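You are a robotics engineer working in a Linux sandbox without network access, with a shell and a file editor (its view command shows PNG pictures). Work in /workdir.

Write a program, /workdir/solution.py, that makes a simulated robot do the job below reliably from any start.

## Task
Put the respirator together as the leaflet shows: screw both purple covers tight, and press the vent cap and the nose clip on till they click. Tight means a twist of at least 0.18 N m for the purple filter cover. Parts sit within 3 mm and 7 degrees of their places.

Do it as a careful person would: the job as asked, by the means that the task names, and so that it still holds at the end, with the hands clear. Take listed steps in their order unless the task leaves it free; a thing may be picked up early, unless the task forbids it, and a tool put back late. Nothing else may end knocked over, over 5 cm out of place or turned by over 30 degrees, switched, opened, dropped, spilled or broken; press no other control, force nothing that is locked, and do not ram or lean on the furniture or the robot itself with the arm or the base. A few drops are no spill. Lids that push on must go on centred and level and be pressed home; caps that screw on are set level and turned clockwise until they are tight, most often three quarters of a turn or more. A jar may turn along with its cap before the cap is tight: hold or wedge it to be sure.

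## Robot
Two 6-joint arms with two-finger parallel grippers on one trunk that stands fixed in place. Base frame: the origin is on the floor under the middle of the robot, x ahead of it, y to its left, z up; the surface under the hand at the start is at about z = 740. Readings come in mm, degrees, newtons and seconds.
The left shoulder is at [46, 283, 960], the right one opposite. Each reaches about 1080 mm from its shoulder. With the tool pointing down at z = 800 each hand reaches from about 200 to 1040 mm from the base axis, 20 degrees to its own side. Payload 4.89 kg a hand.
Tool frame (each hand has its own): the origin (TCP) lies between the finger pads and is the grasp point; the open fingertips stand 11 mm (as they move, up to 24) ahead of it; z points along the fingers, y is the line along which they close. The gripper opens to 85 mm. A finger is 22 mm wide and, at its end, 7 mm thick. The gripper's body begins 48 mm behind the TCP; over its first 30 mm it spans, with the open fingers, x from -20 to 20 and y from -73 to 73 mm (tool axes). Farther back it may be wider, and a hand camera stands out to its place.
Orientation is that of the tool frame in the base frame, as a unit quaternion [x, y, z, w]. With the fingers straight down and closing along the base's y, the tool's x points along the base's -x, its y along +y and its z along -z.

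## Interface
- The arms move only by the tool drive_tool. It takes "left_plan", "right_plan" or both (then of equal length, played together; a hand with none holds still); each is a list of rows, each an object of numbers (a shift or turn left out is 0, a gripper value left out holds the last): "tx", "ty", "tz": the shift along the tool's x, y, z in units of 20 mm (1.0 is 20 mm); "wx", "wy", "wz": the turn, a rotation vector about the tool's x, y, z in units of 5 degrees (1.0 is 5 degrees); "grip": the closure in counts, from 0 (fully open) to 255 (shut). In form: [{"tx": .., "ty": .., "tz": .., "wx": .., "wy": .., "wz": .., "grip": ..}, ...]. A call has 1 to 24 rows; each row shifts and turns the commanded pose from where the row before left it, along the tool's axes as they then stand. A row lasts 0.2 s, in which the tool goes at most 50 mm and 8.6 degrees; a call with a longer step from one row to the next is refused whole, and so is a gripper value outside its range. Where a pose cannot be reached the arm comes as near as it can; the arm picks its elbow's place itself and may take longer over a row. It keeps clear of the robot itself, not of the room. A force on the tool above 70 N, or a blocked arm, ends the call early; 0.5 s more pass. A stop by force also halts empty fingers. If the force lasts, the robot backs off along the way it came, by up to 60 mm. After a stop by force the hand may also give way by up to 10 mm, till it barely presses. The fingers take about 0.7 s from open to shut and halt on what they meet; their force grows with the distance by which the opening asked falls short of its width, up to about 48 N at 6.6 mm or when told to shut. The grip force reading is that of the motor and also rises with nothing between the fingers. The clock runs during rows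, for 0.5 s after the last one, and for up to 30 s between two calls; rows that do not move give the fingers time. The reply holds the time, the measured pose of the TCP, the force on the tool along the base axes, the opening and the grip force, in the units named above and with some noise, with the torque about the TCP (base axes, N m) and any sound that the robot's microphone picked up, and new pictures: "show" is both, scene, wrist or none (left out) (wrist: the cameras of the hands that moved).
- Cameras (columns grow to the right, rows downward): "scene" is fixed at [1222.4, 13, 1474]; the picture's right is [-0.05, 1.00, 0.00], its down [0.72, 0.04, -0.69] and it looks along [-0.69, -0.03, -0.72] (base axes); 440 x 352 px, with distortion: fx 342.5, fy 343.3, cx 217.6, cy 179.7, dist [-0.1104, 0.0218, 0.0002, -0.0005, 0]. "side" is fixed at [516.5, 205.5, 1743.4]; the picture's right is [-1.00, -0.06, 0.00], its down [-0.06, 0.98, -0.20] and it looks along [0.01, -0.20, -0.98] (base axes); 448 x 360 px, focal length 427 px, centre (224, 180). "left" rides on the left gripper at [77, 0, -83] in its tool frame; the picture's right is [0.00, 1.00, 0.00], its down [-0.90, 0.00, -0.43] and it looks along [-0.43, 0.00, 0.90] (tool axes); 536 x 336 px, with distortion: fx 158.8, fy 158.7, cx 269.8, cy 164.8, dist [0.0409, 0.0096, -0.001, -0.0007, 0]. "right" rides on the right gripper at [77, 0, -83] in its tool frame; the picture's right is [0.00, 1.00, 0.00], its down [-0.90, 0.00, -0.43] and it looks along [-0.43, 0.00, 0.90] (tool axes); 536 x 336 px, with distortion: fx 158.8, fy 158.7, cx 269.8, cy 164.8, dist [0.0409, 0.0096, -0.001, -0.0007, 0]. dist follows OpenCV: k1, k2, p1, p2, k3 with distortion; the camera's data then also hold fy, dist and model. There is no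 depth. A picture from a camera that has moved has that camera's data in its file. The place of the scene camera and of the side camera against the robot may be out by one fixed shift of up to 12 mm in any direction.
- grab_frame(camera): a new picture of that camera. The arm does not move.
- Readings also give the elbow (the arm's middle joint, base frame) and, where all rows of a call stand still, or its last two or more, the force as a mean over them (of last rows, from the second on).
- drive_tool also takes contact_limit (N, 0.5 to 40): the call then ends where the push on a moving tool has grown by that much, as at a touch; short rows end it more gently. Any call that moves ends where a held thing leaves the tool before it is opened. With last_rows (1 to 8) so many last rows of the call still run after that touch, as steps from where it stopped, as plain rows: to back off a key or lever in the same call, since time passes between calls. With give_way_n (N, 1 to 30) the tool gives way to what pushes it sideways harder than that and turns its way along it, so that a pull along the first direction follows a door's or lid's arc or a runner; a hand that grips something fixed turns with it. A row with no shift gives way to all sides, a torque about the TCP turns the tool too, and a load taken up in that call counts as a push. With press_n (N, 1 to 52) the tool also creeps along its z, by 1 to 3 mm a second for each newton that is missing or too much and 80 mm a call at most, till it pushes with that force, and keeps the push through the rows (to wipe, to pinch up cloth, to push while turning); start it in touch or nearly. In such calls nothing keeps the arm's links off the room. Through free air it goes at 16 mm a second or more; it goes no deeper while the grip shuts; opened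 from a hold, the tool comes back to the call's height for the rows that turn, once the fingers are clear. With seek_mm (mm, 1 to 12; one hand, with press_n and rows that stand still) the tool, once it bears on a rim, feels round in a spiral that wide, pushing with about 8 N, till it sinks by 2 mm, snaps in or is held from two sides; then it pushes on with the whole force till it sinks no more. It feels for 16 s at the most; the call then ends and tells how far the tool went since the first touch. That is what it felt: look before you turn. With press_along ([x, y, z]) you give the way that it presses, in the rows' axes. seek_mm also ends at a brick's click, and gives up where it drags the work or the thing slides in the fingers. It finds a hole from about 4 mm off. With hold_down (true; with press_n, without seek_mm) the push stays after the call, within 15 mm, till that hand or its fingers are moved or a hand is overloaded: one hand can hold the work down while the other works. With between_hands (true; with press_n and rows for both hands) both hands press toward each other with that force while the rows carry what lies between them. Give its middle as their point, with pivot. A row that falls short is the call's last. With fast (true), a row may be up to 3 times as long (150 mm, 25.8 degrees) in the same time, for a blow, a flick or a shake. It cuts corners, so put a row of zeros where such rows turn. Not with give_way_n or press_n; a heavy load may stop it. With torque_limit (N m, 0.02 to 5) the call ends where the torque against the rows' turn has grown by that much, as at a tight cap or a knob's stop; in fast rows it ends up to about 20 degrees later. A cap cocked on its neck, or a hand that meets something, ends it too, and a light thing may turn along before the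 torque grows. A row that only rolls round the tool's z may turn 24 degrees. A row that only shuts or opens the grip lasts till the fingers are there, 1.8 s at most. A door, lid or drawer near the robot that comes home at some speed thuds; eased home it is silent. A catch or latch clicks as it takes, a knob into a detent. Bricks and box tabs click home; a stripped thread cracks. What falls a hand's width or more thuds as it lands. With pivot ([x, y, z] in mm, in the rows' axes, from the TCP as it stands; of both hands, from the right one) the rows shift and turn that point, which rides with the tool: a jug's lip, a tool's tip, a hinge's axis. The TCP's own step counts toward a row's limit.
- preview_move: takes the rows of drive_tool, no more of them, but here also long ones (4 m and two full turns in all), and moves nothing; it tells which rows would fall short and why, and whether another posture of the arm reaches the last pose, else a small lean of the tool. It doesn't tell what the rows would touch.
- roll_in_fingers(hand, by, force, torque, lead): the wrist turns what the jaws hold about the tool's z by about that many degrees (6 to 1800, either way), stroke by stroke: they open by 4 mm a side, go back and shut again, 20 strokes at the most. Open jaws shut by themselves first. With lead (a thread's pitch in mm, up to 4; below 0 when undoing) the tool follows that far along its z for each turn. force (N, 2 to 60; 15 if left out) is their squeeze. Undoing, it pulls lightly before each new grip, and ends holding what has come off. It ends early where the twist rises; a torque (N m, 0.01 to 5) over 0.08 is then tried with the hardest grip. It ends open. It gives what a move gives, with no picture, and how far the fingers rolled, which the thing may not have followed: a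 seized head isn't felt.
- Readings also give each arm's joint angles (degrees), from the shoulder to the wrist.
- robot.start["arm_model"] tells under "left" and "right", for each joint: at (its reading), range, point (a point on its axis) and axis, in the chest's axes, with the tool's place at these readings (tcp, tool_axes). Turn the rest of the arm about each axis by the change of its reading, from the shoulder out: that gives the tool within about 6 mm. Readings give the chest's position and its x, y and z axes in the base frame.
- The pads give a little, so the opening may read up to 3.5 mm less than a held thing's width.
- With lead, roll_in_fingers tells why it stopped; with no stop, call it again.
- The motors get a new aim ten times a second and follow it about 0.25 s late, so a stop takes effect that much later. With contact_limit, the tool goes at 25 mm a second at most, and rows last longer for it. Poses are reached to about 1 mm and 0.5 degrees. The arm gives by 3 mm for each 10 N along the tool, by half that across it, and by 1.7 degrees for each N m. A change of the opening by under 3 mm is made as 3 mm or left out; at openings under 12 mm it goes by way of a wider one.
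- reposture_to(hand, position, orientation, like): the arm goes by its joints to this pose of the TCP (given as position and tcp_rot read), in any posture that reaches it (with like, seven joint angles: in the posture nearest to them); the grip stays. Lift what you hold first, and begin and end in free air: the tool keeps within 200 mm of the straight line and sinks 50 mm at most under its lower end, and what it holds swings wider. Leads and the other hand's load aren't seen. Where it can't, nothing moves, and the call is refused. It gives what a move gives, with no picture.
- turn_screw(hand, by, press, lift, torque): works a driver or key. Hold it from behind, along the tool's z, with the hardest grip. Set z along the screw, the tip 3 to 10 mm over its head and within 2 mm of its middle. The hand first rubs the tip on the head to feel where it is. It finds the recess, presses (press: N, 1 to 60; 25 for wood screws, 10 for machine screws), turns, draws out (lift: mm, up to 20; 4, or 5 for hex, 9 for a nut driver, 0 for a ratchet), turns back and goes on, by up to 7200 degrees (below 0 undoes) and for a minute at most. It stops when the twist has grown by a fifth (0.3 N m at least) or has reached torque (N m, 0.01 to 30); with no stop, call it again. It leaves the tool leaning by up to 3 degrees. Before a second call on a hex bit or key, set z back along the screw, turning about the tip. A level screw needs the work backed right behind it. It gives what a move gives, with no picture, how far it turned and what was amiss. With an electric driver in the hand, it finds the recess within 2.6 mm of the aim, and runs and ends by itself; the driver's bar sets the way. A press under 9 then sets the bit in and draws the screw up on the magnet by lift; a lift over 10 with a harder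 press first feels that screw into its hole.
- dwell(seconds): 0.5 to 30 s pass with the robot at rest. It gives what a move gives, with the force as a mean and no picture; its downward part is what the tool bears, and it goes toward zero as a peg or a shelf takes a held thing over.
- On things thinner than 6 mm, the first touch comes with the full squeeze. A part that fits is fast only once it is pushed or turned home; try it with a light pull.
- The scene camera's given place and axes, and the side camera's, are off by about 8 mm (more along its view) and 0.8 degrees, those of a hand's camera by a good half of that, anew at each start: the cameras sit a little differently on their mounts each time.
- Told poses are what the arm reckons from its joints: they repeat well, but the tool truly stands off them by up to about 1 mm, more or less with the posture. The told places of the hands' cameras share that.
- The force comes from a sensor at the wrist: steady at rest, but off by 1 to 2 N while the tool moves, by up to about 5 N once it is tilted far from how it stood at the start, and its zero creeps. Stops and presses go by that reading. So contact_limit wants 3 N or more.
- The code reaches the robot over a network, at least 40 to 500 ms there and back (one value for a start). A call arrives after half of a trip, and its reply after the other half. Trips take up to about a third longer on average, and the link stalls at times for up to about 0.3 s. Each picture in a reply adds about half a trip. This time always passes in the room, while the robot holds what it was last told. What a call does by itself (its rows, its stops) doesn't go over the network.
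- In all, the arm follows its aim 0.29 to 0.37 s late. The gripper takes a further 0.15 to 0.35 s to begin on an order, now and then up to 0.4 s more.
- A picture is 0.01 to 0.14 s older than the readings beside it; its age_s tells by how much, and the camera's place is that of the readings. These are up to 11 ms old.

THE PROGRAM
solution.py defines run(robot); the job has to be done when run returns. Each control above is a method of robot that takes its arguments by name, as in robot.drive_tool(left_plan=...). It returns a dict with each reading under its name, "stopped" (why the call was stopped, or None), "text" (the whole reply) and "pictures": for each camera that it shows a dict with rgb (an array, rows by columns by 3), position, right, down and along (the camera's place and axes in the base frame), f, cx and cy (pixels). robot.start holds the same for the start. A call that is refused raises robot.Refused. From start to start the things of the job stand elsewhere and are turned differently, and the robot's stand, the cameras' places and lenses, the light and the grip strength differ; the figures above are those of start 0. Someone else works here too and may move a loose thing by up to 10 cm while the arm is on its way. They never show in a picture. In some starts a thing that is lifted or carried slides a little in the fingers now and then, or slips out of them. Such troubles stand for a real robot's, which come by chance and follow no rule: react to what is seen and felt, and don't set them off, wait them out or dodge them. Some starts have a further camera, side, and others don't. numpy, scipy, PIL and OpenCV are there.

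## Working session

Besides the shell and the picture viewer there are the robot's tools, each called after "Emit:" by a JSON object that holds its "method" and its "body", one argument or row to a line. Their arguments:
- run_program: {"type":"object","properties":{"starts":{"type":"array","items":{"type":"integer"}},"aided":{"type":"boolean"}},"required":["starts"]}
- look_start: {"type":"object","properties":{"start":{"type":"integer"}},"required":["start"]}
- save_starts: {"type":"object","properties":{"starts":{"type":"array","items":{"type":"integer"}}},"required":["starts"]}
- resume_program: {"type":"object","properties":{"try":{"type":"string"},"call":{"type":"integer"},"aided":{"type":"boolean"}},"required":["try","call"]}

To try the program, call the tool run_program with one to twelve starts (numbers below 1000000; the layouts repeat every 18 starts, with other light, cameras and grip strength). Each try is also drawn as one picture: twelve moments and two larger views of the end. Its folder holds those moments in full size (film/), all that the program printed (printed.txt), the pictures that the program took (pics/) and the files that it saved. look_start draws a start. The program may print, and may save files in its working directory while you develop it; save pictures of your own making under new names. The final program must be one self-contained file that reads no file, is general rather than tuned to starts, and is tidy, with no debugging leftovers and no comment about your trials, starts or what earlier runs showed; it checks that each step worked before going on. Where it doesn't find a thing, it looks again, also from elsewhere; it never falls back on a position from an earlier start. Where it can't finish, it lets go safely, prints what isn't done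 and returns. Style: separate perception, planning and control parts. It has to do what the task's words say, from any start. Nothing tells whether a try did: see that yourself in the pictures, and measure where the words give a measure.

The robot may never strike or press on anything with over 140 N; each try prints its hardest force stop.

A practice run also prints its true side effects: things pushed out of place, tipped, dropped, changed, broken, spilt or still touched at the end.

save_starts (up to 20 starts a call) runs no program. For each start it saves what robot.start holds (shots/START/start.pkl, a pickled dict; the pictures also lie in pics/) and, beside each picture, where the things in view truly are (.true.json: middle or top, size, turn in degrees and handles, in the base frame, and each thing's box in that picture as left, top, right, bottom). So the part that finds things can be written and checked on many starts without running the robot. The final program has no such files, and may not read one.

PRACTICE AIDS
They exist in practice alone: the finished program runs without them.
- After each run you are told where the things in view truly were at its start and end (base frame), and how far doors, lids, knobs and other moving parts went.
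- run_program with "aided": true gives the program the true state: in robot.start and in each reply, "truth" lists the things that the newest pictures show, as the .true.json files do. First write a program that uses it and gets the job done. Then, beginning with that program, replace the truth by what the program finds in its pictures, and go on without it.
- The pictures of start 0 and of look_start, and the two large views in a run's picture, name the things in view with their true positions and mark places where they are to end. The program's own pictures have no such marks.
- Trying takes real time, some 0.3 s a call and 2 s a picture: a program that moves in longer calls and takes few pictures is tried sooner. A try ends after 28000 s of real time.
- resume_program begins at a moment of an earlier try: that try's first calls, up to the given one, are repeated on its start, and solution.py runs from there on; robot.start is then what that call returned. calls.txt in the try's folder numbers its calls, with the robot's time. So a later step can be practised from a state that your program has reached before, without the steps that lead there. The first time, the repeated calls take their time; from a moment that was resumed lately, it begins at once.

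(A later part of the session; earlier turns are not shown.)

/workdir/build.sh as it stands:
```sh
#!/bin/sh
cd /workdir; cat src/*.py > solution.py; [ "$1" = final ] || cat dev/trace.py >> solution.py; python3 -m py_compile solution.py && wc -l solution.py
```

Emit:
{"method": "run_program", "body": {
  "starts": [1001,1002,1003,1004,1005,1006,1007,1008,1009,1010,1011,1012],
  "aided": false
}}

```text
start 1001: the program ran to its end; ended at 1165 s after 608 calls; force stops 0; side effects: none; picture: runs/032_start1001/film.png
truly, at the start (base frame, mm): respirator mask middle [752.0, -73.0, 789.0], turned -135.0 degrees; blue valve disc middle [653.0, -133.0, 754.0], turned -20.0 degrees; blue valve disc middle [710.0, -250.0, 754.0], turned -180.0 degrees; blue valve disc middle [660.0, 112.0, 754.0], turned -93.0 degrees; orange sealing ring middle [755.0, 136.0, 759.0], turned -135.0 degrees; grey filter cartridge middle [805.0, 255.0, 762.0], turned 12.0 degrees; white filter disc middle [851.0, 175.0, 759.0], turned -135.0 degrees; orange sealing ring middle [543.0, -76.0, 759.0], turned -135.0 degrees; grey filter cartridge middle [626.0, -190.0, 762.0], turned 139.0 degrees; white filter disc middle [504.0, -172.0, 759.0], turned -135.0 degrees; purple filter cover middle [907.0, 60.0, 769.0], turned 72.0 degrees; purple filter cover middle [598.0, -342.0, 769.0], turned -93.0 degrees; silver vent cap middle [847.0, -7.0, 759.0], turned 117.0 degrees; yellow nose clip middle [550.0, 27.0, 755.0], turned -50.0 degrees; leaflet middle [943.0, -251.0, 873.0], turned -126.0 degrees; teal project board middle [716.0, -37.0, 748.0], turned -135.0 degrees
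truly, at the end (base frame, mm): respirator mask middle [750.0, -73.0, 789.0], turned -136.0 degrees; blue valve disc middle [713.0, -36.0, 824.0], turned -23.0 degrees; blue valve disc middle [717.0, -105.0, 822.0], turned -180.0 degrees; blue valve disc middle [782.0, -41.0, 822.0], turned -69.0 degrees; orange sealing ring middle [718.0, -105.0, 819.0], turned -106.0 degrees; grey filter cartridge middle [783.0, -41.0, 835.0], turned 36.0 degrees; white filter disc middle [717.0, -104.0, 848.0], turned -141.0 degrees; orange sealing ring middle [782.0, -42.0, 819.0], turned -131.0 degrees; grey filter cartridge middle [717.0, -105.0, 835.0], turned 133.0 degrees; white filter disc middle [782.0, -40.0, 848.0], turned -130.0 degrees; purple filter cover middle [717.0, -105.0, 843.0], turned 63.0 degrees; purple filter cover middle [783.0, -41.0, 843.0], turned -110.0 degrees; silver vent cap middle [713.0, -36.0, 824.0], turned 122.0 degrees; yellow nose clip middle [782.0, -106.0, 817.0], turned -136.0 degrees

start 1002: the program ran to its end; ended at 1101 s after 591 calls; force stops 0; side effects: none; picture: runs/032_start1002/film.png
truly, at the start (base frame, mm): respirator mask middle [716.0, -108.0, 789.0], turned -135.0 degrees; blue valve disc middle [758.0, 189.0, 754.0], turned -157.0 degrees; blue valve disc middle [904.0, -22.0, 754.0], turned 78.0 degrees; blue valve disc middle [679.0, -243.0, 754.0], turned -118.0 degrees; orange sealing ring middle [720.0, 100.0, 759.0], turned -135.0 degrees; grey filter cartridge middle [805.0, -2.0, 762.0], turned -150.0 degrees; white filter disc middle [815.0, 139.0, 759.0], turned -135.0 degrees; orange sealing ring middle [508.0, -112.0, 759.0], turned -135.0 degrees; grey filter cartridge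 middle [582.0, -216.0, 762.0], turned -125.0 degrees; white filter disc middle [469.0, -207.0, 759.0], turned -135.0 degrees; purple filter cover middle [834.0, 222.0, 769.0], turned -133.0 degrees; purple filter cover middle [406.0, -171.0, 769.0], turned -45.0 degrees; silver vent cap middle [964.0, 96.0, 759.0], turned -76.0 degrees; yellow nose clip middle [590.0, -371.0, 755.0], turned 50.0 degrees; leaflet middle [846.0, -316.0, 873.0], turned -135.0 degrees; teal project board middle [681.0, -73.0, 748.0], turned -135.0 degrees
truly, at the end (base frame, mm): respirator mask middle [716.0, -108.0, 789.0], turned -135.0 degrees; blue valve disc middle [679.0, -71.0, 824.0], turned -128.0 degrees; blue valve disc middle [748.0, -76.0, 822.0], turned 81.0 degrees; blue valve disc middle [683.0, -140.0, 822.0], turned -113.0 degrees; orange sealing ring middle [684.0, -141.0, 819.0], turned -139.0 degrees; grey filter cartridge middle [684.0, -141.0, 835.0], turned -155.0 degrees; white filter disc middle [684.0, -140.0, 848.0], turned -131.0 degrees; orange sealing ring middle [749.0, -77.0, 819.0], turned -138.0 degrees; grey filter cartridge middle [750.0, -76.0, 835.0], turned -130.0 degrees; white filter disc middle [749.0, -77.0, 848.0], turned -130.0 degrees; purple filter cover middle [684.0, -141.0, 843.0], turned -109.0 degrees; purple filter cover middle [749.0, -76.0, 843.0], turned -65.0 degrees; silver vent cap middle [679.0, -71.0, 824.0], turned -130.0 degrees; yellow nose clip middle [749.0, -141.0, 817.0], turned 44.0 degrees

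start 1003: the program ran to its end; ended at 1078 s after 627 calls; force stops 0; side effects: none; picture: runs/032_start1003/film.png
truly, at the start (base frame, mm): respirator mask middle [678.0, 103.0, 789.0], turned 135.0 degrees; blue valve disc middle [836.0, 255.0, 754.0], turned 73.0 degrees; blue valve disc middle [648.0, -44.0, 754.0], turned 96.0 degrees; blue valve disc middle [360.0, -8.0, 754.0], turned -164.0 degrees; orange sealing ring middle [684.0, 277.0, 759.0], turned -135.0 degrees; grey filter cartridge middle [504.0, 163.0, 762.0], turned -92.0 degrees; white filter disc middle [780.0, 316.0, 759.0], turned -135.0 degrees; orange sealing ring middle [472.0, 65.0, 759.0], turned -135.0 degrees; grey filter cartridge middle [445.0, -165.0, 762.0], turned -114.0 degrees; white filter disc middle [433.0, -30.0, 759.0], turned -135.0 degrees; purple filter cover middle [945.0, 197.0, 769.0], turned 100.0 degrees; purple filter cover middle [517.0, -73.0, 769.0], turned 52.0 degrees; silver vent cap middle [644.0, 230.0, 759.0], turned -123.0 degrees; yellow nose clip middle [600.0, -6.0, 755.0], turned -168.0 degrees; leaflet middle [837.0, -117.0, 873.0], turned -141.0 degrees
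truly, at the end (base frame, mm): respirator mask middle [679.0, 103.0, 789.0], turned 134.0 degrees; blue valve disc middle [710.0, 70.0, 822.0], turned 76.0 degrees; blue valve disc middle [646.0, 136.0, 822.0], turned 91.0 degrees; blue valve disc middle [716.0, 139.0, 824.0], turned -159.0 degrees; orange sealing ring middle [647.0, 136.0, 819.0], turned -163.0 degrees; grey filter cartridge middle [711.0, 70.0, 835.0], turned -86.0 degrees; white filter disc middle [647.0, 136.0, 848.0], turned -131.0 degrees; orange sealing ring middle [711.0, 71.0, 819.0], turned -128.0 degrees; grey filter cartridge middle [647.0, 136.0, 835.0], turned -120.0 degrees; white filter disc middle [710.0, 70.0, 848.0], turned -143.0 degrees; purple filter cover middle [711.0, 70.0, 843.0], turned 85.0 degrees; purple filter cover middle [646.0, 136.0, 843.0], turned 39.0 degrees; silver vent cap middle [716.0, 139.0, 824.0], turned -119.0 degrees; yellow nose clip middle [646.0, 71.0, 817.0], turned 134.0 degrees

start 1004: the program ran to its end; ended at 983 s after 595 calls; force stops 0; side effects: none; picture: runs/032_start1004/film.png
truly, at the start (base frame, mm): respirator mask middle [716.0, -108.0, 789.0], turned -135.0 degrees; blue valve disc middle [614.0, -156.0, 754.0], turned -4.0 degrees; blue valve disc middle [468.0, -40.0, 750.0], turned 130.0 degrees; blue valve disc middle [540.0, -54.0, 754.0], turned -60.0 degrees; orange sealing ring middle [720.0, 100.0, 759.0], turned -135.0 degrees; grey filter cartridge middle [637.0, 21.0, 762.0], turned 116.0 degrees; white filter disc middle [815.0, 139.0, 759.0], turned -135.0 degrees; orange sealing ring middle [508.0, -112.0, 759.0], turned -135.0 degrees; grey filter cartridge middle [421.0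, -260.0, 762.0], turned 66.0 degrees; white filter disc middle [469.0, -207.0, 759.0], turned -135.0 degrees; purple filter cover middle [955.0, 133.0, 769.0], turned -75.0 degrees; purple filter cover middle [381.0, -172.0, 769.0], turned -28.0 degrees; silver vent cap middle [862.0, -8.0, 759.0], turned 28.0 degrees; yellow nose clip middle [588.0, -367.0, 755.0], turned 166.0 degrees; teal project board middle [681.0, -73.0, 748.0], turned -135.0 degrees
truly, at the end (base frame, mm): respirator mask middle [714.0, -110.0, 789.0], turned -136.0 degrees; blue valve disc middle [680.0, -142.0, 822.0], turned -2.0 degrees; blue valve disc middle [677.0, -73.0, 824.0], turned 124.0 degrees; blue valve disc middle [746.0, -78.0, 822.0], turned -61.0 degrees; orange sealing ring middle [746.0, -77.0, 819.0], turned -98.0 degrees; grey filter cartridge middle [681.0, -142.0, 835.0], turned 151.0 degrees; white filter disc middle [681.0, -141.0, 848.0], turned -101.0 degrees; orange sealing ring middle [681.0, -141.0, 819.0], turned -136.0 degrees; grey filter cartridge middle [747.0, -77.0, 835.0], turned 60.0 degrees; white filter disc middle [747.0, -78.0, 848.0], turned -131.0 degrees; purple filter cover middle [681.0, -142.0, 843.0], turned -90.0 degrees; purple filter cover middle [746.0, -77.0, 843.0], turned -42.0 degrees; silver vent cap middle [677.0, -72.0, 824.0], turned 27.0 degrees; yellow nose clip middle [746.0, -143.0, 817.0], turned -136.0 degrees

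start 1005: the program ran to its end; ended at 862 s after 566 calls; force stops 0; side effects: none; picture: runs/032_start1005/film.png
truly, at the start (base frame, mm): respirator mask middle [681.0, -73.0, 789.0], turned -135.0 degrees; blue valve disc middle [909.0, 161.0, 754.0], turned -72.0 degrees; blue valve disc middle [708.0, 235.0, 754.0], turned -19.0 degrees; blue valve disc middle [409.0, -100.0, 754.0], turned 36.0 degrees; orange sealing ring middle [684.0, 136.0, 759.0], turned -135.0 degrees; grey filter cartridge middle [795.0, 37.0, 762.0], turned -24.0 degrees; white filter disc middle [780.0, 175.0, 759.0], turned -135.0 degrees; orange sealing ring middle [472.0, -76.0, 759.0], turned -135.0 degrees; grey filter cartridge middle [502.0, 17.0, 762.0], turned 150.0 degrees; white filter disc middle [433.0, -172.0, 759.0], turned -135.0 degrees; purple filter cover middle [799.0, 266.0, 769.0], turned -48.0 degrees; purple filter cover middle [559.0, -245.0, 769.0], turned 53.0 degrees; silver vent cap middle [827.0, -37.0, 759.0], turned -49.0 degrees; yellow nose clip middle [600.0, 88.0, 755.0], turned 114.0 degrees; teal project board middle [646.0, -37.0, 748.0], turned -135.0 degrees
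truly, at the end (base frame, mm): respirator mask middle [680.0, -73.0, 789.0], turned -135.0 degrees; blue valve disc middle [643.0, -36.0, 824.0], turned -73.0 degrees; blue valve disc middle [712.0, -40.0, 822.0], turned -15.0 degrees; blue valve disc middle [648.0, -105.0, 822.0], turned 41.0 degrees; orange sealing ring middle [649.0, -106.0, 819.0], turned -135.0 degrees; grey filter cartridge middle [649.0, -106.0, 835.0], turned -18.0 degrees; white filter disc middle [648.0, -106.0, 848.0], turned -131.0 degrees; orange sealing ring middle [713.0, -39.0, 819.0], turned -137.0 degrees; grey filter cartridge middle [713.0, -40.0, 835.0], turned 146.0 degrees; white filter disc middle [712.0, -39.0, 848.0], turned -129.0 degrees; purple filter cover middle [712.0, -40.0, 843.0], turned -57.0 degrees; purple filter cover middle [648.0, -105.0, 843.0], turned 46.0 degrees; silver vent cap middle [643.0, -36.0, 824.0], turned -50.0 degrees; yellow nose clip middle [713.0, -105.0, 817.0], turned 45.0 degrees

start 1006: the program ran to its end; ended at 1074 s after 624 calls; force stops 0; side effects: none; picture: runs/032_start1006/film.png
truly, at the start (base frame, mm): respirator mask middle [716.0, -108.0, 789.0], turned -135.0 degrees; blue valve disc middle [696.0, 48.0, 754.0], turned -135.0 degrees; blue valve disc middle [534.0, -227.0, 754.0], turned -47.0 degrees; blue valve disc middle [631.0, -13.0, 754.0], turned -65.0 degrees; orange sealing ring middle [720.0, 100.0, 759.0], turned -135.0 degrees; grey filter cartridge middle [791.0, 30.0, 762.0], turned -135.0 degrees; white filter disc middle [815.0, 139.0, 759.0], turned -135.0 degrees; orange sealing ring middle [508.0, -112.0, 759.0], turned -135.0 degrees; grey filter cartridge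 middle [572.0, -299.0, 762.0], turned 47.0 degrees; white filter disc middle [469.0, -207.0, 759.0], turned -135.0 degrees; purple filter cover middle [984.0, 52.0, 769.0], turned -90.0 degrees; purple filter cover middle [394.0, -151.0, 769.0], turned 50.0 degrees; silver vent cap middle [594.0, -157.0, 759.0], turned 6.0 degrees; yellow nose clip middle [617.0, -237.0, 755.0], turned 168.0 degrees; teal project board middle [681.0, -73.0, 748.0], turned -135.0 degrees; leaflet middle [932.0, -259.0, 873.0], turned -130.0 degrees
truly, at the end (base frame, mm): respirator mask middle [715.0, -109.0, 789.0], turned -136.0 degrees; blue valve disc middle [748.0, -77.0, 822.0], turned -158.0 degrees; blue valve disc middle [679.0, -71.0, 824.0], turned -42.0 degrees; blue valve disc middle [682.0, -141.0, 822.0], turned -69.0 degrees; orange sealing ring middle [682.0, -141.0, 819.0], turned -125.0 degrees; grey filter cartridge middle [683.0, -141.0, 835.0], turned -126.0 degrees; white filter disc middle [682.0, -141.0, 848.0], turned -127.0 degrees; orange sealing ring middle [749.0, -77.0, 819.0], turned -135.0 degrees; grey filter cartridge middle [749.0, -76.0, 835.0], turned 41.0 degrees; white filter disc middle [748.0, -77.0, 848.0], turned -132.0 degrees; purple filter cover middle [682.0, -141.0, 843.0], turned -143.0 degrees; purple filter cover middle [749.0, -77.0, 843.0], turned 35.0 degrees; silver vent cap middle [679.0, -71.0, 824.0], turned 5.0 degrees; yellow nose clip middle [747.0, -142.0, 817.0], turned 44.0 degrees

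start 1007: the program ran to its end; ended at 1100 s after 581 calls; force stops 0; side effects: none; picture: runs/032_start1007/film.png
truly, at the start (base frame, mm): respirator mask middle [752.0, -2.0, 789.0], turned -135.0 degrees; blue valve disc middle [649.0, 127.0, 754.0], turned 143.0 degrees; blue valve disc middle [576.0, -168.0, 754.0], turned -60.0 degrees; blue valve disc middle [502.0, -184.0, 754.0], turned 103.0 degrees; orange sealing ring middle [755.0, 206.0, 759.0], turned -135.0 degrees; grey filter cartridge middle [875.0, 342.0, 762.0], turned -163.0 degrees; white filter disc middle [851.0, 245.0, 759.0], turned -135.0 degrees; orange sealing ring middle [543.0, -6.0, 759.0], turned -135.0 degrees; grey filter cartridge middle [629.0, -120.0, 762.0], turned -158.0 degrees; white filter disc middle [504.0, -101.0, 759.0], turned -135.0 degrees; purple filter cover middle [945.0, 112.0, 769.0], turned -158.0 degrees; purple filter cover middle [548.0, -252.0, 769.0], turned -46.0 degrees; silver vent cap middle [840.0, 123.0, 759.0], turned -68.0 degrees; yellow nose clip middle [436.0, -127.0, 755.0], turned -90.0 degrees; teal project board middle [716.0, 33.0, 748.0], turned -135.0 degrees; leaflet middle [880.0, -240.0, 873.0], turned -139.0 degrees
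truly, at the end (base frame, mm): respirator mask middle [751.0, -3.0, 789.0], turned -136.0 degrees; blue valve disc middle [717.0, -35.0, 822.0], turned 148.0 degrees; blue valve disc middle [783.0, 29.0, 822.0], turned -57.0 degrees; blue valve disc middle [715.0, 34.0, 824.0], turned 108.0 degrees; orange sealing ring middle [719.0, -36.0, 819.0], turned -136.0 degrees; grey filter cartridge middle [785.0, 28.0, 835.0], turned -159.0 degrees; white filter disc middle [718.0, -36.0, 848.0], turned -142.0 degrees; orange sealing ring middle [784.0, 29.0, 819.0], turned -132.0 degrees; grey filter cartridge middle [718.0, -35.0, 835.0], turned -164.0 degrees; white filter disc middle [784.0, 28.0, 848.0], turned -131.0 degrees; purple filter cover middle [718.0, -35.0, 843.0], turned -169.0 degrees; purple filter cover middle [784.0, 29.0, 843.0], turned -64.0 degrees; silver vent cap middle [714.0, 34.0, 824.0], turned -69.0 degrees; yellow nose clip middle [783.0, -36.0, 817.0], turned -136.0 degrees

start 1008: the program ran to its end; ended at 872 s after 553 calls; force stops 0; side effects: none; picture: runs/032_start1008/film.png
truly, at the start (base frame, mm): respirator mask middle [643.0, -133.0, 789.0], turned 138.0 degrees; blue valve disc middle [897.0, 109.0, 754.0], turned 109.0 degrees; blue valve disc middle [504.0, 35.0, 754.0], turned 28.0 degrees; blue valve disc middle [712.0, -4.0, 754.0], turned -107.0 degrees; orange sealing ring middle [649.0, 100.0, 759.0], turned -135.0 degrees; grey filter cartridge middle [806.0, 201.0, 762.0], turned -36.0 degrees; white filter disc middle [745.0, 139.0, 759.0], turned -135.0 degrees; orange sealing ring middle [437.0, -112.0, 759.0], turned -135.0 degrees; grey filter cartridge middle [340.0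, -170.0, 762.0], turned 132.0 degrees; white filter disc middle [398.0, -207.0, 759.0], turned -135.0 degrees; purple filter cover middle [813.0, 6.0, 769.0], turned 67.0 degrees; purple filter cover middle [489.0, -278.0, 769.0], turned -147.0 degrees; silver vent cap middle [773.0, -73.0, 759.0], turned 140.0 degrees; yellow nose clip middle [426.0, -339.0, 755.0], turned 155.0 degrees; leaflet middle [770.0, -317.0, 873.0], turned -133.0 degrees; teal project board middle [610.0, -73.0, 748.0], turned -135.0 degrees
truly, at the end (base frame, mm): respirator mask middle [643.0, -133.0, 789.0], turned 138.0 degrees; blue valve disc middle [677.0, -95.0, 824.0], turned 112.0 degrees; blue valve disc middle [609.0, -103.0, 822.0], turned 12.0 degrees; blue valve disc middle [677.0, -164.0, 822.0], turned -108.0 degrees; orange sealing ring middle [610.0, -103.0, 819.0], turned -132.0 degrees; grey filter cartridge middle [678.0, -164.0, 835.0], turned -38.0 degrees; white filter disc middle [609.0, -103.0, 848.0], turned -138.0 degrees; orange sealing ring middle [678.0, -164.0, 819.0], turned -131.0 degrees; grey filter cartridge middle [609.0, -102.0, 835.0], turned 131.0 degrees; white filter disc middle [677.0, -164.0, 848.0], turned -142.0 degrees; purple filter cover middle [608.0, -102.0, 843.0], turned 56.0 degrees; purple filter cover middle [677.0, -164.0, 843.0], turned 172.0 degrees; silver vent cap middle [677.0, -94.0, 824.0], turned 138.0 degrees; yellow nose clip middle [612.0, -167.0, 817.0], turned 139.0 degrees

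start 1009: the program ran to its end; ended at 461 s after 258 calls; force stops 0; side effects: none; picture: runs/032_start1009/film.png
truly, at the start (base frame, mm): respirator mask middle [783.0, -42.0, 789.0], turned -115.0 degrees; blue valve disc middle [895.0, 31.0, 754.0], turned -107.0 degrees; blue valve disc middle [454.0, -58.0, 751.0], turned 72.0 degrees; blue valve disc middle [438.0, -153.0, 754.0], turned -154.0 degrees; orange sealing ring middle [755.0, 136.0, 759.0], turned -135.0 degrees; grey filter cartridge middle [639.0, -165.0, 762.0], turned -119.0 degrees; white filter disc middle [851.0, 175.0, 759.0], turned -135.0 degrees; orange sealing ring middle [543.0, -76.0, 759.0], turned -135.0 degrees; grey filter cartridge middle [710.0, -229.0, 762.0], turned 120.0 degrees; white filter disc middle [504.0, -172.0, 759.0], turned -135.0 degrees; purple filter cover middle [890.0, 259.0, 769.0], turned 175.0 degrees; purple filter cover middle [550.0, -320.0, 769.0], turned 10.0 degrees; silver vent cap middle [1018.0, 54.0, 759.0], turned -17.0 degrees; yellow nose clip middle [651.0, 47.0, 755.0], turned -62.0 degrees; teal project board middle [716.0, -37.0, 748.0], turned -135.0 degrees
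truly, at the end (base frame, mm): respirator mask middle [783.0, -42.0, 789.0], turned -115.0 degrees; blue valve disc middle [763.0, -83.0, 822.0], turned -110.0 degrees; blue valve disc middle [802.0, 0.0, 822.0], turned 83.0 degrees; blue valve disc middle [736.0, -19.0, 824.0], turned -153.0 degrees; orange sealing ring middle [755.0, 136.0, 759.0], turned -135.0 degrees; grey filter cartridge middle [639.0, -165.0, 762.0], turned -119.0 degrees; white filter disc middle [851.0, 175.0, 759.0], turned -135.0 degrees; orange sealing ring middle [543.0, -76.0, 759.0], turned -135.0 degrees; grey filter cartridge middle [710.0, -229.0, 762.0], turned 120.0 degrees; white filter disc middle [504.0, -172.0, 759.0], turned -135.0 degrees; purple filter cover middle [890.0, 259.0, 769.0], turned 175.0 degrees; purple filter cover middle [550.0, -320.0, 769.0], turned 10.0 degrees; silver vent cap middle [1018.0, 54.0, 759.0], turned -17.0 degrees; yellow nose clip middle [651.0, 47.0, 755.0], turned -62.0 degrees
Stopped: no loose valve disc is in sight. Not done: valve disc (vent), sealing ring (first cup), sealing ring (second cup), nose clip (nose), vent cap (vent), filter cartridge (first cup), filter cartridge (second cup), filter disc (first cup), filter disc (second cup), filter cover (first cup), filter cover (second cup).

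start 1010: the program ran to its end; ended at 931 s after 579 calls; force stops 0; side effects: none; picture: runs/032_start1010/film.png
truly, at the start (base frame, mm): respirator mask middle [716.0, -37.0, 789.0], turned -135.0 degrees; blue valve disc middle [875.0, 40.0, 754.0], turned -134.0 degrees; blue valve disc middle [824.0, 3.0, 754.0], turned -4.0 degrees; blue valve disc middle [558.0, -271.0, 754.0], turned -50.0 degrees; orange sealing ring middle [720.0, 171.0, 759.0], turned -135.0 degrees; grey filter cartridge middle [614.0, 153.0, 762.0], turned 62.0 degrees; white filter disc middle [815.0, 210.0, 759.0], turned -135.0 degrees; orange sealing ring middle [508.0, -41.0, 759.0], turned -135.0 degrees; grey filter cartridge middle [658.0, -166.0, 762.0], turned 152.0 degrees; white filter disc middle [469.0, -136.0, 759.0], turned -135.0 degrees; purple filter cover middle [784.0, 101.0, 769.0], turned 62.0 degrees; purple filter cover middle [419.0, -209.0, 769.0], turned -119.0 degrees; silver vent cap middle [985.0, 148.0, 759.0], turned 62.0 degrees; yellow nose clip middle [491.0, 37.0, 755.0], turned 59.0 degrees; teal project board middle [681.0, -2.0, 748.0], turned -135.0 degrees; leaflet middle [960.0, -142.0, 873.0], turned -141.0 degrees
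truly, at the end (base frame, mm): respirator mask middle [718.0, -36.0, 789.0], turned -135.0 degrees; blue valve disc middle [750.0, -4.0, 822.0], turned -135.0 degrees; blue valve disc middle [685.0, -69.0, 822.0], turned -9.0 degrees; blue valve disc middle [681.0, 1.0, 824.0], turned -46.0 degrees; orange sealing ring middle [685.0, -69.0, 819.0], turned -132.0 degrees; grey filter cartridge middle [750.0, -3.0, 835.0], turned 61.0 degrees; white filter disc middle [685.0, -68.0, 848.0], turned -148.0 degrees; orange sealing ring middle [749.0, -4.0, 819.0], turned -136.0 degrees; grey filter cartridge middle [686.0, -68.0, 835.0], turned 157.0 degrees; white filter disc middle [750.0, -4.0, 848.0], turned -141.0 degrees; purple filter cover middle [685.0, -69.0, 843.0], turned 46.0 degrees; purple filter cover middle [750.0, -4.0, 843.0], turned -138.0 degrees; silver vent cap middle [681.0, 1.0, 824.0], turned 29.0 degrees; yellow nose clip middle [750.0, -69.0, 817.0], turned 45.0 degrees

start 1011: the program ran to its end; ended at 782 s after 499 calls; force stops 0; side effects: none; picture: runs/032_start1011/film.png
truly, at the start (base frame, mm): respirator mask middle [681.0, -2.0, 789.0], turned -135.0 degrees; blue valve disc middle [602.0, 202.0, 754.0], turned 89.0 degrees; blue valve disc middle [709.0, 303.0, 754.0], turned -68.0 degrees; blue valve disc middle [774.0, 153.0, 754.0], turned -158.0 degrees; orange sealing ring middle [684.0, 206.0, 759.0], turned -135.0 degrees; grey filter cartridge middle [905.0, 102.0, 762.0], turned 41.0 degrees; white filter disc middle [780.0, 245.0, 759.0], turned -135.0 degrees; orange sealing ring middle [472.0, -6.0, 759.0], turned -135.0 degrees; grey filter cartridge middle [616.0, -156.0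, 762.0], turned 8.0 degrees; white filter disc middle [433.0, -101.0, 759.0], turned -135.0 degrees; purple filter cover middle [886.0, 237.0, 769.0], turned 104.0 degrees; purple filter cover middle [469.0, -219.0, 769.0], turned -54.0 degrees; silver vent cap middle [790.0, 336.0, 759.0], turned -93.0 degrees; yellow nose clip middle [378.0, -121.0, 755.0], turned -23.0 degrees; teal project board middle [646.0, 33.0, 748.0], turned -135.0 degrees; leaflet middle [908.0, -134.0, 873.0], turned -127.0 degrees
truly, at the end (base frame, mm): respirator mask middle [681.0, -2.0, 789.0], turned -135.0 degrees; blue valve disc middle [648.0, -35.0, 822.0], turned 83.0 degrees; blue valve disc middle [644.0, 35.0, 824.0], turned -72.0 degrees; blue valve disc middle [714.0, 31.0, 822.0], turned -174.0 degrees; orange sealing ring middle [650.0, -34.0, 819.0], turned -138.0 degrees; grey filter cartridge middle [714.0, 31.0, 835.0], turned 46.0 degrees; white filter disc middle [648.0, -34.0, 848.0], turned -141.0 degrees; orange sealing ring middle [714.0, 29.0, 819.0], turned -139.0 degrees; grey filter cartridge middle [649.0, -35.0, 835.0], turned 13.0 degrees; white filter disc middle [714.0, 30.0, 848.0], turned -124.0 degrees; purple filter cover middle [886.0, 237.0, 769.0], turned 104.0 degrees; purple filter cover middle [469.0, -219.0, 769.0], turned -54.0 degrees; silver vent cap middle [644.0, 35.0, 824.0], turned -88.0 degrees; yellow nose clip middle [714.0, -35.0, 817.0], turned 45.0 degrees
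Stopped: no loose filter disc is in sight. Not done: filter disc (second cup), filter cover (first cup), filter cover (second cup).

start 1012: the program ran to its end; ended at 1104 s after 574 calls; force stops 0; side effects: none; picture: runs/032_start1012/film.png
truly, at the start (base frame, mm): respirator mask middle [681.0, -73.0, 789.0], turned -135.0 degrees; blue valve disc middle [595.0, 59.0, 754.0], turned 44.0 degrees; blue valve disc middle [821.0, -22.0, 754.0], turned 53.0 degrees; blue valve disc middle [433.0, -275.0, 754.0], turned -126.0 degrees; orange sealing ring middle [684.0, 136.0, 759.0], turned -135.0 degrees; grey filter cartridge middle [704.0, 227.0, 762.0], turned -108.0 degrees; white filter disc middle [780.0, 175.0, 759.0], turned -135.0 degrees; orange sealing ring middle [472.0, -76.0, 759.0], turned -135.0 degrees; grey filter cartridge middle [354.0, -124.0, 762.0], turned -121.0 degrees; white filter disc middle [433.0, -172.0, 759.0], turned -135.0 degrees; purple filter cover middle [551.0, -21.0, 769.0], turned 130.0 degrees; purple filter cover middle [554.0, -162.0, 769.0], turned -17.0 degrees; silver vent cap middle [928.0, 63.0, 759.0], turned -166.0 degrees; yellow nose clip middle [557.0, -322.0, 755.0], turned -52.0 degrees; leaflet middle [898.0, -209.0, 873.0], turned -138.0 degrees; teal project board middle [646.0, -37.0, 748.0], turned -135.0 degrees
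truly, at the end (base frame, mm): respirator mask middle [680.0, -73.0, 789.0], turned -136.0 degrees; blue valve disc middle [647.0, -105.0, 822.0], turned 37.0 degrees; blue valve disc middle [713.0, -41.0, 822.0], turned 54.0 degrees; blue valve disc middle [644.0, -36.0, 824.0], turned -125.0 degrees; orange sealing ring middle [713.0, -40.0, 819.0], turned -131.0 degrees; grey filter cartridge middle [713.0, -41.0, 835.0], turned -105.0 degrees; white filter disc middle [648.0, -106.0, 848.0], turned -142.0 degrees; orange sealing ring middle [646.0, -104.0, 819.0], turned -136.0 degrees; grey filter cartridge middle [648.0, -105.0, 835.0], turned -127.0 degrees; white filter disc middle [713.0, -40.0, 848.0], turned -131.0 degrees; purple filter cover middle [647.0, -105.0, 843.0], turned 114.0 degrees; purple filter cover middle [713.0, -41.0, 843.0], turned -24.0 degrees; silver vent cap middle [644.0, -36.0, 824.0], turned 179.0 degrees; yellow nose clip middle [712.0, -106.0, 817.0], turned -136.0 degrees
```

```bash
cd /workdir; ls runs/032_start1009 runs/032_start1009/pics | head -90; sed -n 150,200p runs/032_start1009/calls.txt | cut -c1-220
```

```text
runs/032_start1009:
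calls.txt
film
film.png
pics
printed.txt
solution.py

runs/032_start1009/pics:
000_left.json
000_left.png
000_right.json
000_right.png
000_scene.json
000_scene.png
000_side.json
000_side.png
005_right.json
005_right.png
008_right.json
008_right.png
012_right.json
012_right.png
018_left.json
018_left.png
021_left.json
021_left.png
025_left.json
025_left.png
029_left.json
029_left.png
033_left.json
033_left.png
036_left.json
036_left.png
040_left.json
040_left.png
043_left.json
043_left.png
047_left.json
047_left.png
050_left.json
050_left.png
054_left.json
054_left.png
057_left.json
057_left.png
061_left.json
061_left.png
064_left.json
064_left.png
070_right.json
070_right.png
074_right.json
074_right.png
077_right.json
077_right.png
081_right.json
081_right.png
084_right.json
084_right.png
088_right.json
088_right.png
091_right.json
091_right.png
095_right.json
095_right.png
098_right.json
098_right.png
102_right.json
102_right.png
105_right.json
105_right.png
111_left.json
111_left.png
116_left.json
116_left.png
134_right.json
134_right.png
139_right.json
139_right.png
149_right.json
149_right.png
152_right.json
152_right.png
164_right.json
164_right.png
168_right.json
168_right.png
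172_right.json
150 261.9 s drive_tool
151 262.9 s drive_tool
152 264.0 s drive_tool
153 265.1 s drive_tool
154 266.8 s drive_tool
155 268.0 s drive_tool
156 269.5 s drive_tool
157 273.2 s drive_tool
158 274.4 s dwell
159 274.6 s grab_frame
160 277.1 s drive_tool
161 278.3 s dwell
162 278.5 s grab_frame
163 279.8 s drive_tool
164 283.1 s drive_tool
165 284.6 s drive_tool
166 286.3 s drive_tool
167 287.8 s drive_tool
168 291.1 s drive_tool
169 292.6 s drive_tool
170 294.4 s drive_tool
171 295.7 s dwell
172 295.9 s grab_frame
173 299.6 s drive_tool
174 300.8 s dwell
175 301.0 s grab_frame
176 303.1 s drive_tool
177 305.3 s drive_tool
178 306.5 s dwell
179 306.7 s grab_frame
180 308.3 s drive_tool
181 311.0 s drive_tool
182 312.0 s drive_tool
183 313.1 s drive_tool
184 314.2 s drive_tool
185 315.9 s drive_tool
186 317.4 s drive_tool
187 318.9 s drive_tool
188 322.4 s drive_tool
189 323.6 s dwell
190 323.9 s grab_frame
191 326.1 s drive_tool
192 327.4 s dwell
193 327.6 s grab_frame
194 328.8 s drive_tool
195 331.8 s drive_tool
196 333.2 s drive_tool
197 334.9 s drive_tool
198 336.4 s drive_tool
199 339.9 s drive_tool
200 341.4 s drive_tool
```

```bash
cd /workdir && ls runs/032_start1011/pics | grep png | tail -30; sed -n 420,470p runs/032_start1011/calls.txt | cut -c1-220
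```

```text
395_right.png
398_right.png
410_right.png
414_left.png
418_left.png
430_left.png
433_left.png
445_left.png
449_left.png
453_left.png
464_left.png
467_left.png
478_left.png
482_right.png
486_right.png
498_right.png
503_left.png
506_left.png
510_right.png
513_right.png
516_right.png
521_left.png
524_left.png
527_left.png
531_right.png
534_right.png
537_right.png
542_left.png
545_left.png
548_left.png
420 637.8 s dwell
421 637.9 s grab_frame
422 638.9 s drive_tool
423 641.8 s drive_tool
424 643.1 s drive_tool
425 644.7 s drive_tool
426 646.5 s drive_tool
427 649.7 s drive_tool
428 651.1 s drive_tool
429 652.8 s drive_tool
430 654.0 s dwell
431 654.1 s grab_frame
432 658.5 s drive_tool
433 661.6 s drive_tool
434 662.8 s dwell
435 662.9 s grab_frame
436 664.8 s drive_tool
437 666.7 s drive_tool
438 667.9 s dwell
439 668.1 s grab_frame
440 669.2 s drive_tool
441 671.8 s drive_tool
442 672.7 s drive_tool
443 673.7 s drive_tool
444 674.6 s drive_tool
445 676.2 s drive_tool
446 677.8 s drive_tool
447 679.1 s drive_tool
448 682.1 s drive_tool
449 683.3 s dwell
450 683.5 s grab_frame
451 685.3 s drive_tool
452 689.3 s drive_tool
453 693.3 s drive_tool
454 694.5 s dwell
455 694.6 s grab_frame
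456 698.9 s drive_tool
457 700.0 s dwell
458 700.2 s grab_frame
459 704.6 s drive_tool
460 707.3 s drive_tool
461 708.5 s dwell
462 708.6 s grab_frame
463 710.6 s drive_tool
464 711.8 s dwell
465 711.9 s grab_frame
466 714.0 s drive_tool
467 715.1 s dwell
468 715.3 s grab_frame
469 719.1 s drive_tool
470 724.1 s drive_tool
```

```bash
cd /workdir && ls runs/032_start1009/pics | grep png | tail -32 | tr '\n' ' '; echo; sed -n 200,260p runs/032_start1009/calls.txt | cut -c1-220 | tr '\n' ';'; cat dev/trace.py; cat dev/pics.py
```

```text
134_right.png 139_right.png 149_right.png 152_right.png 164_right.png 168_right.png 172_right.png 175_right.png 188_right.png 191_right.png 202_right.png 205_right.png 210_right.png 222_right.png 225_right.png 236_right.png 239_right.png 242_right.png 247_left.png 250_left.png 255_right.png 258_right.png 261_right.png 265_left.png 269_left.png 272_left.png 277_right.png 280_right.png 283_right.png 287_left.png 290_left.png 294_left.png 
200 341.4 s drive_tool;201 343.2 s drive_tool;202 344.5 s dwell;203 344.7 s grab_frame;204 347.0 s drive_tool;205 348.2 s dwell;206 348.4 s grab_frame;207 353.7 s drive_tool;208 354.9 s dwell;209 355.2 s grab_frame;210 360.1 s drive_tool;211 364.2 s drive_tool;212 365.4 s dwell;213 365.7 s grab_frame;214 370.1 s drive_tool;215 371.4 s dwell;216 371.6 s grab_frame;217 376.2 s drive_tool;218 378.8 s drive_tool;219 380.1 s dwell;220 380.3 s grab_frame;221 382.5 s drive_tool;222 383.7 s dwell;223 384.0 s grab_frame;224 386.2 s drive_tool;225 387.4 s dwell;226 387.6 s grab_frame;227 391.7 s drive_tool;228 396.8 s drive_tool;229 398.0 s dwell;230 398.2 s grab_frame;231 400.4 s drive_tool;232 401.7 s dwell;233 401.9 s grab_frame;234 404.4 s drive_tool;235 405.6 s dwell;236 405.8 s grab_frame;237 417.8 s drive_tool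;238 420.3 s drive_tool;239 421.5 s dwell;240 421.7 s grab_frame;241 423.9 s drive_tool;242 425.2 s dwell;243 425.4 s grab_frame;244 427.6 s drive_tool;245 428.8 s dwell;246 429.0 s grab_frame;247 433.1 s drive_tool;248 437.9 s drive_tool;249 439.2 s dwell;250 439.4 s grab_frame;251 441.6 s drive_tool;252 442.9 s dwell;253 443.1 s grab_frame;254 445.7 s drive_tool;255 446.9 s dwell;256 447.1 s grab_frame;257 459.4 s drive_tool;258 460.4 s drive_tool;

# ---- development harness ----
import pickle, sys, time, traceback
np.set_printoptions(suppress=True, linewidth=200, precision=1)
LOG = []; TRACE = []; NOTES = []; JOB = [None, -1]
def say(text, loud=False):
    TRACE.append(text)
    if loud: NOTES.append(f's{JOB[1]}[{len(LOG)}] ' + text.strip()[:90])
def _where():
    f = sys._getframe(2)
    while f.f_code.co_name in ('look', 'look_at', '_w', '<listcomp>', '<genexpr>', '_look'): f = f.f_back
    return f.f_code.co_name
def _look(self):
    self.rest(); r = self.robot.grab_frame(camera=self.side); j = JOB[0]
    LOG.append(dict(tag=_where(), side=self.side, pic=r['pictures'][self.side], pose=self.pose, mount=self.mount, truth=r.get('truth'), opening=self.opening,
                    step=JOB[1], time=self.reply['time'], mask=j.scene.mask, board=j.scene.board, hold=self.hold, grip=float(self.read('grip_force'))))
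    return View(r['pictures'][self.side], self.mount, self.pose)
Hand.look = _look
def _trace(cls, name, show, before=None):
    inner = getattr(cls, name)
    def _w(self, *a, **k):
        if before: before(self, *a, **k)
        try: r = inner(self, *a, **k)
        except Exception as e:
            if not getattr(e, 'said', 0): say(f'  !{name}: {type(e).__name__} {e}', True)
            e.said = 1; raise
        text = show(self, r, *a, **k)
        if text: say(text)
        return r
    setattr(cls, name, _w)
def _step(j, step, *a): JOB[1] = STEPS.index(step)
_trace(Job, 'attempt', lambda *a: '', _step)
_trace(Job, 'try_seat', lambda j, r, h, s: say('   tried seat, fast %s' % bool(j.fitter), True))
_trace(Job, 'pick', lambda j, h, s: f'[{len(LOG)}] t={h.reply["time"]:.0f} pick {s.kind.name} {h.side} at {h.pose} hold {h.hold} w={h.opening} g={h.read("grip_force")}')
_trace(Job, 'calibrate', lambda j, r, h: f'calibrated {h.side} {h.mount} mask {j.scene.mask}')
_trace(Job, 'take_stock', lambda j, r: 'stock ' + ' '.join(f'{p.kind.name.split()[0][:4]}{p.kind.name.split()[1][:4]}:{p.score:.2f}' for p in j.scene.parts))
_trace(Job, 'lay_down', lambda j, r, *a: f'   laid at {j.scene.parts[-1].pose}')
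_trace(Job, 'aim_at_seat', lambda j, r, *a: f'   aim {r}')
_trace(Job, 'press_home', lambda j, r, h, s: f'   proud {r:.1f} clicked {h.clicked}')
_trace(Hand, 'feel', lambda h, r, g, **k: f'      feel {r} {(h.pose - g)[:3]} F {h.read("ft_force")}' if h.hold is not None else '')
def _press(h, r, f, *a, **k):
    if 'seek_mm' in k: say(f'      seek {r[0]} ' + str(r[1])[25:70], 'sank' not in str(r[1]))
_trace(Hand, 'press', _press)
_trace(Hand, 'screw', lambda h, r, *a: f'   screwed {r} t={h.reply["time"]} {h.pose} M {h.read("moment")}')
#_trace(Job, 'choose_hand', lambda j, r, p, s: f'   choose {r.side} {p.pose[:2]} of ' + ' '.join(f'{q.pose[:2]}{q.score:.2f}' for q in j.scene.parts if q.kind is p.kind))
_take = Hand._take
def _take2(self, reply):
    heard = [l for l in reply['text'].splitlines() if 'heard' in l]
    s = reply['stopped']
    if heard or (s and 'force on the tool changed' not in s): say(f'     * {reply["time"]} {heard} {(s or "")[:90].split("): ")[-1]} at {reply[self.side + "_position"]}', 'thud' in str(heard) or '70 N' in str(s) or 'left the' in str(s))
    return _take(self, reply)
Hand._take = _take2
_job_init = Job.__init__
def _init(self, robot): JOB[0] = self; _job_init(self, robot)
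Job.__init__ = _init
_run = run
def run(robot):
    t = time.process_time()
    try: _run(robot)
    except Exception: say(traceback.format_exc()); print(traceback.format_exc()[-500:])
    print('last step', JOB[1], 'cpu', round(time.process_time() - t), 'pics', len(LOG), '|', ' | '.join(NOTES)[:900])
    open('trace.txt', 'w').write('\n'.join(TRACE) + '\n')
    pickle.dump(dict(start=dict(robot.start), log=LOG), open('data.pkl', 'wb'))
exec(open('dev/load.py').read())
d=L(sys.argv[1]+'/data.pkl'); idx=eval(sys.argv[2]); k=float(sys.argv[3]) if len(sys.argv)>3 else 1
ims=[up(gam(d['log'][i]['pic']['rgb'],.8),k) for i in idx]
sheet(ims,max(1,int(1650/ims[0].shape[1])),labels=[f"{i} {d['log'][i]['tag']} {d['log'][i]['side']} step {d['log'][i]['step']}" for i in idx])
```

```bash
cd /workdir && python3 - <<'EOF'
from PIL import Image
import numpy as np
def sheet(files, out, cols, k=1.5):
    ims=[Image.open(f).convert('RGB') for f in files]
    ims=[i.resize((int(i.width*k),int(i.height*k)),Image.BICUBIC) for i in ims]
    w,h=ims[0].size
    S=Image.new('RGB',(w*cols,h*((len(ims)+cols-1)//cols)))
    for n,i in enumerate(ims): S.paste(i,(w*(n%cols),h*(n//cols)))
    S.save(out)
sheet([f'runs/032_start1009/pics/{n}_right.png' for n in (222,225,236,239)],'view/a.png',2)
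sheet([f'runs/032_start1011/pics/{n}.png' for n in ('478_left','482_right','486_right','498_right')],'view/b.png',2)
EOF
./build.sh
```

```text
1406 solution.py
```

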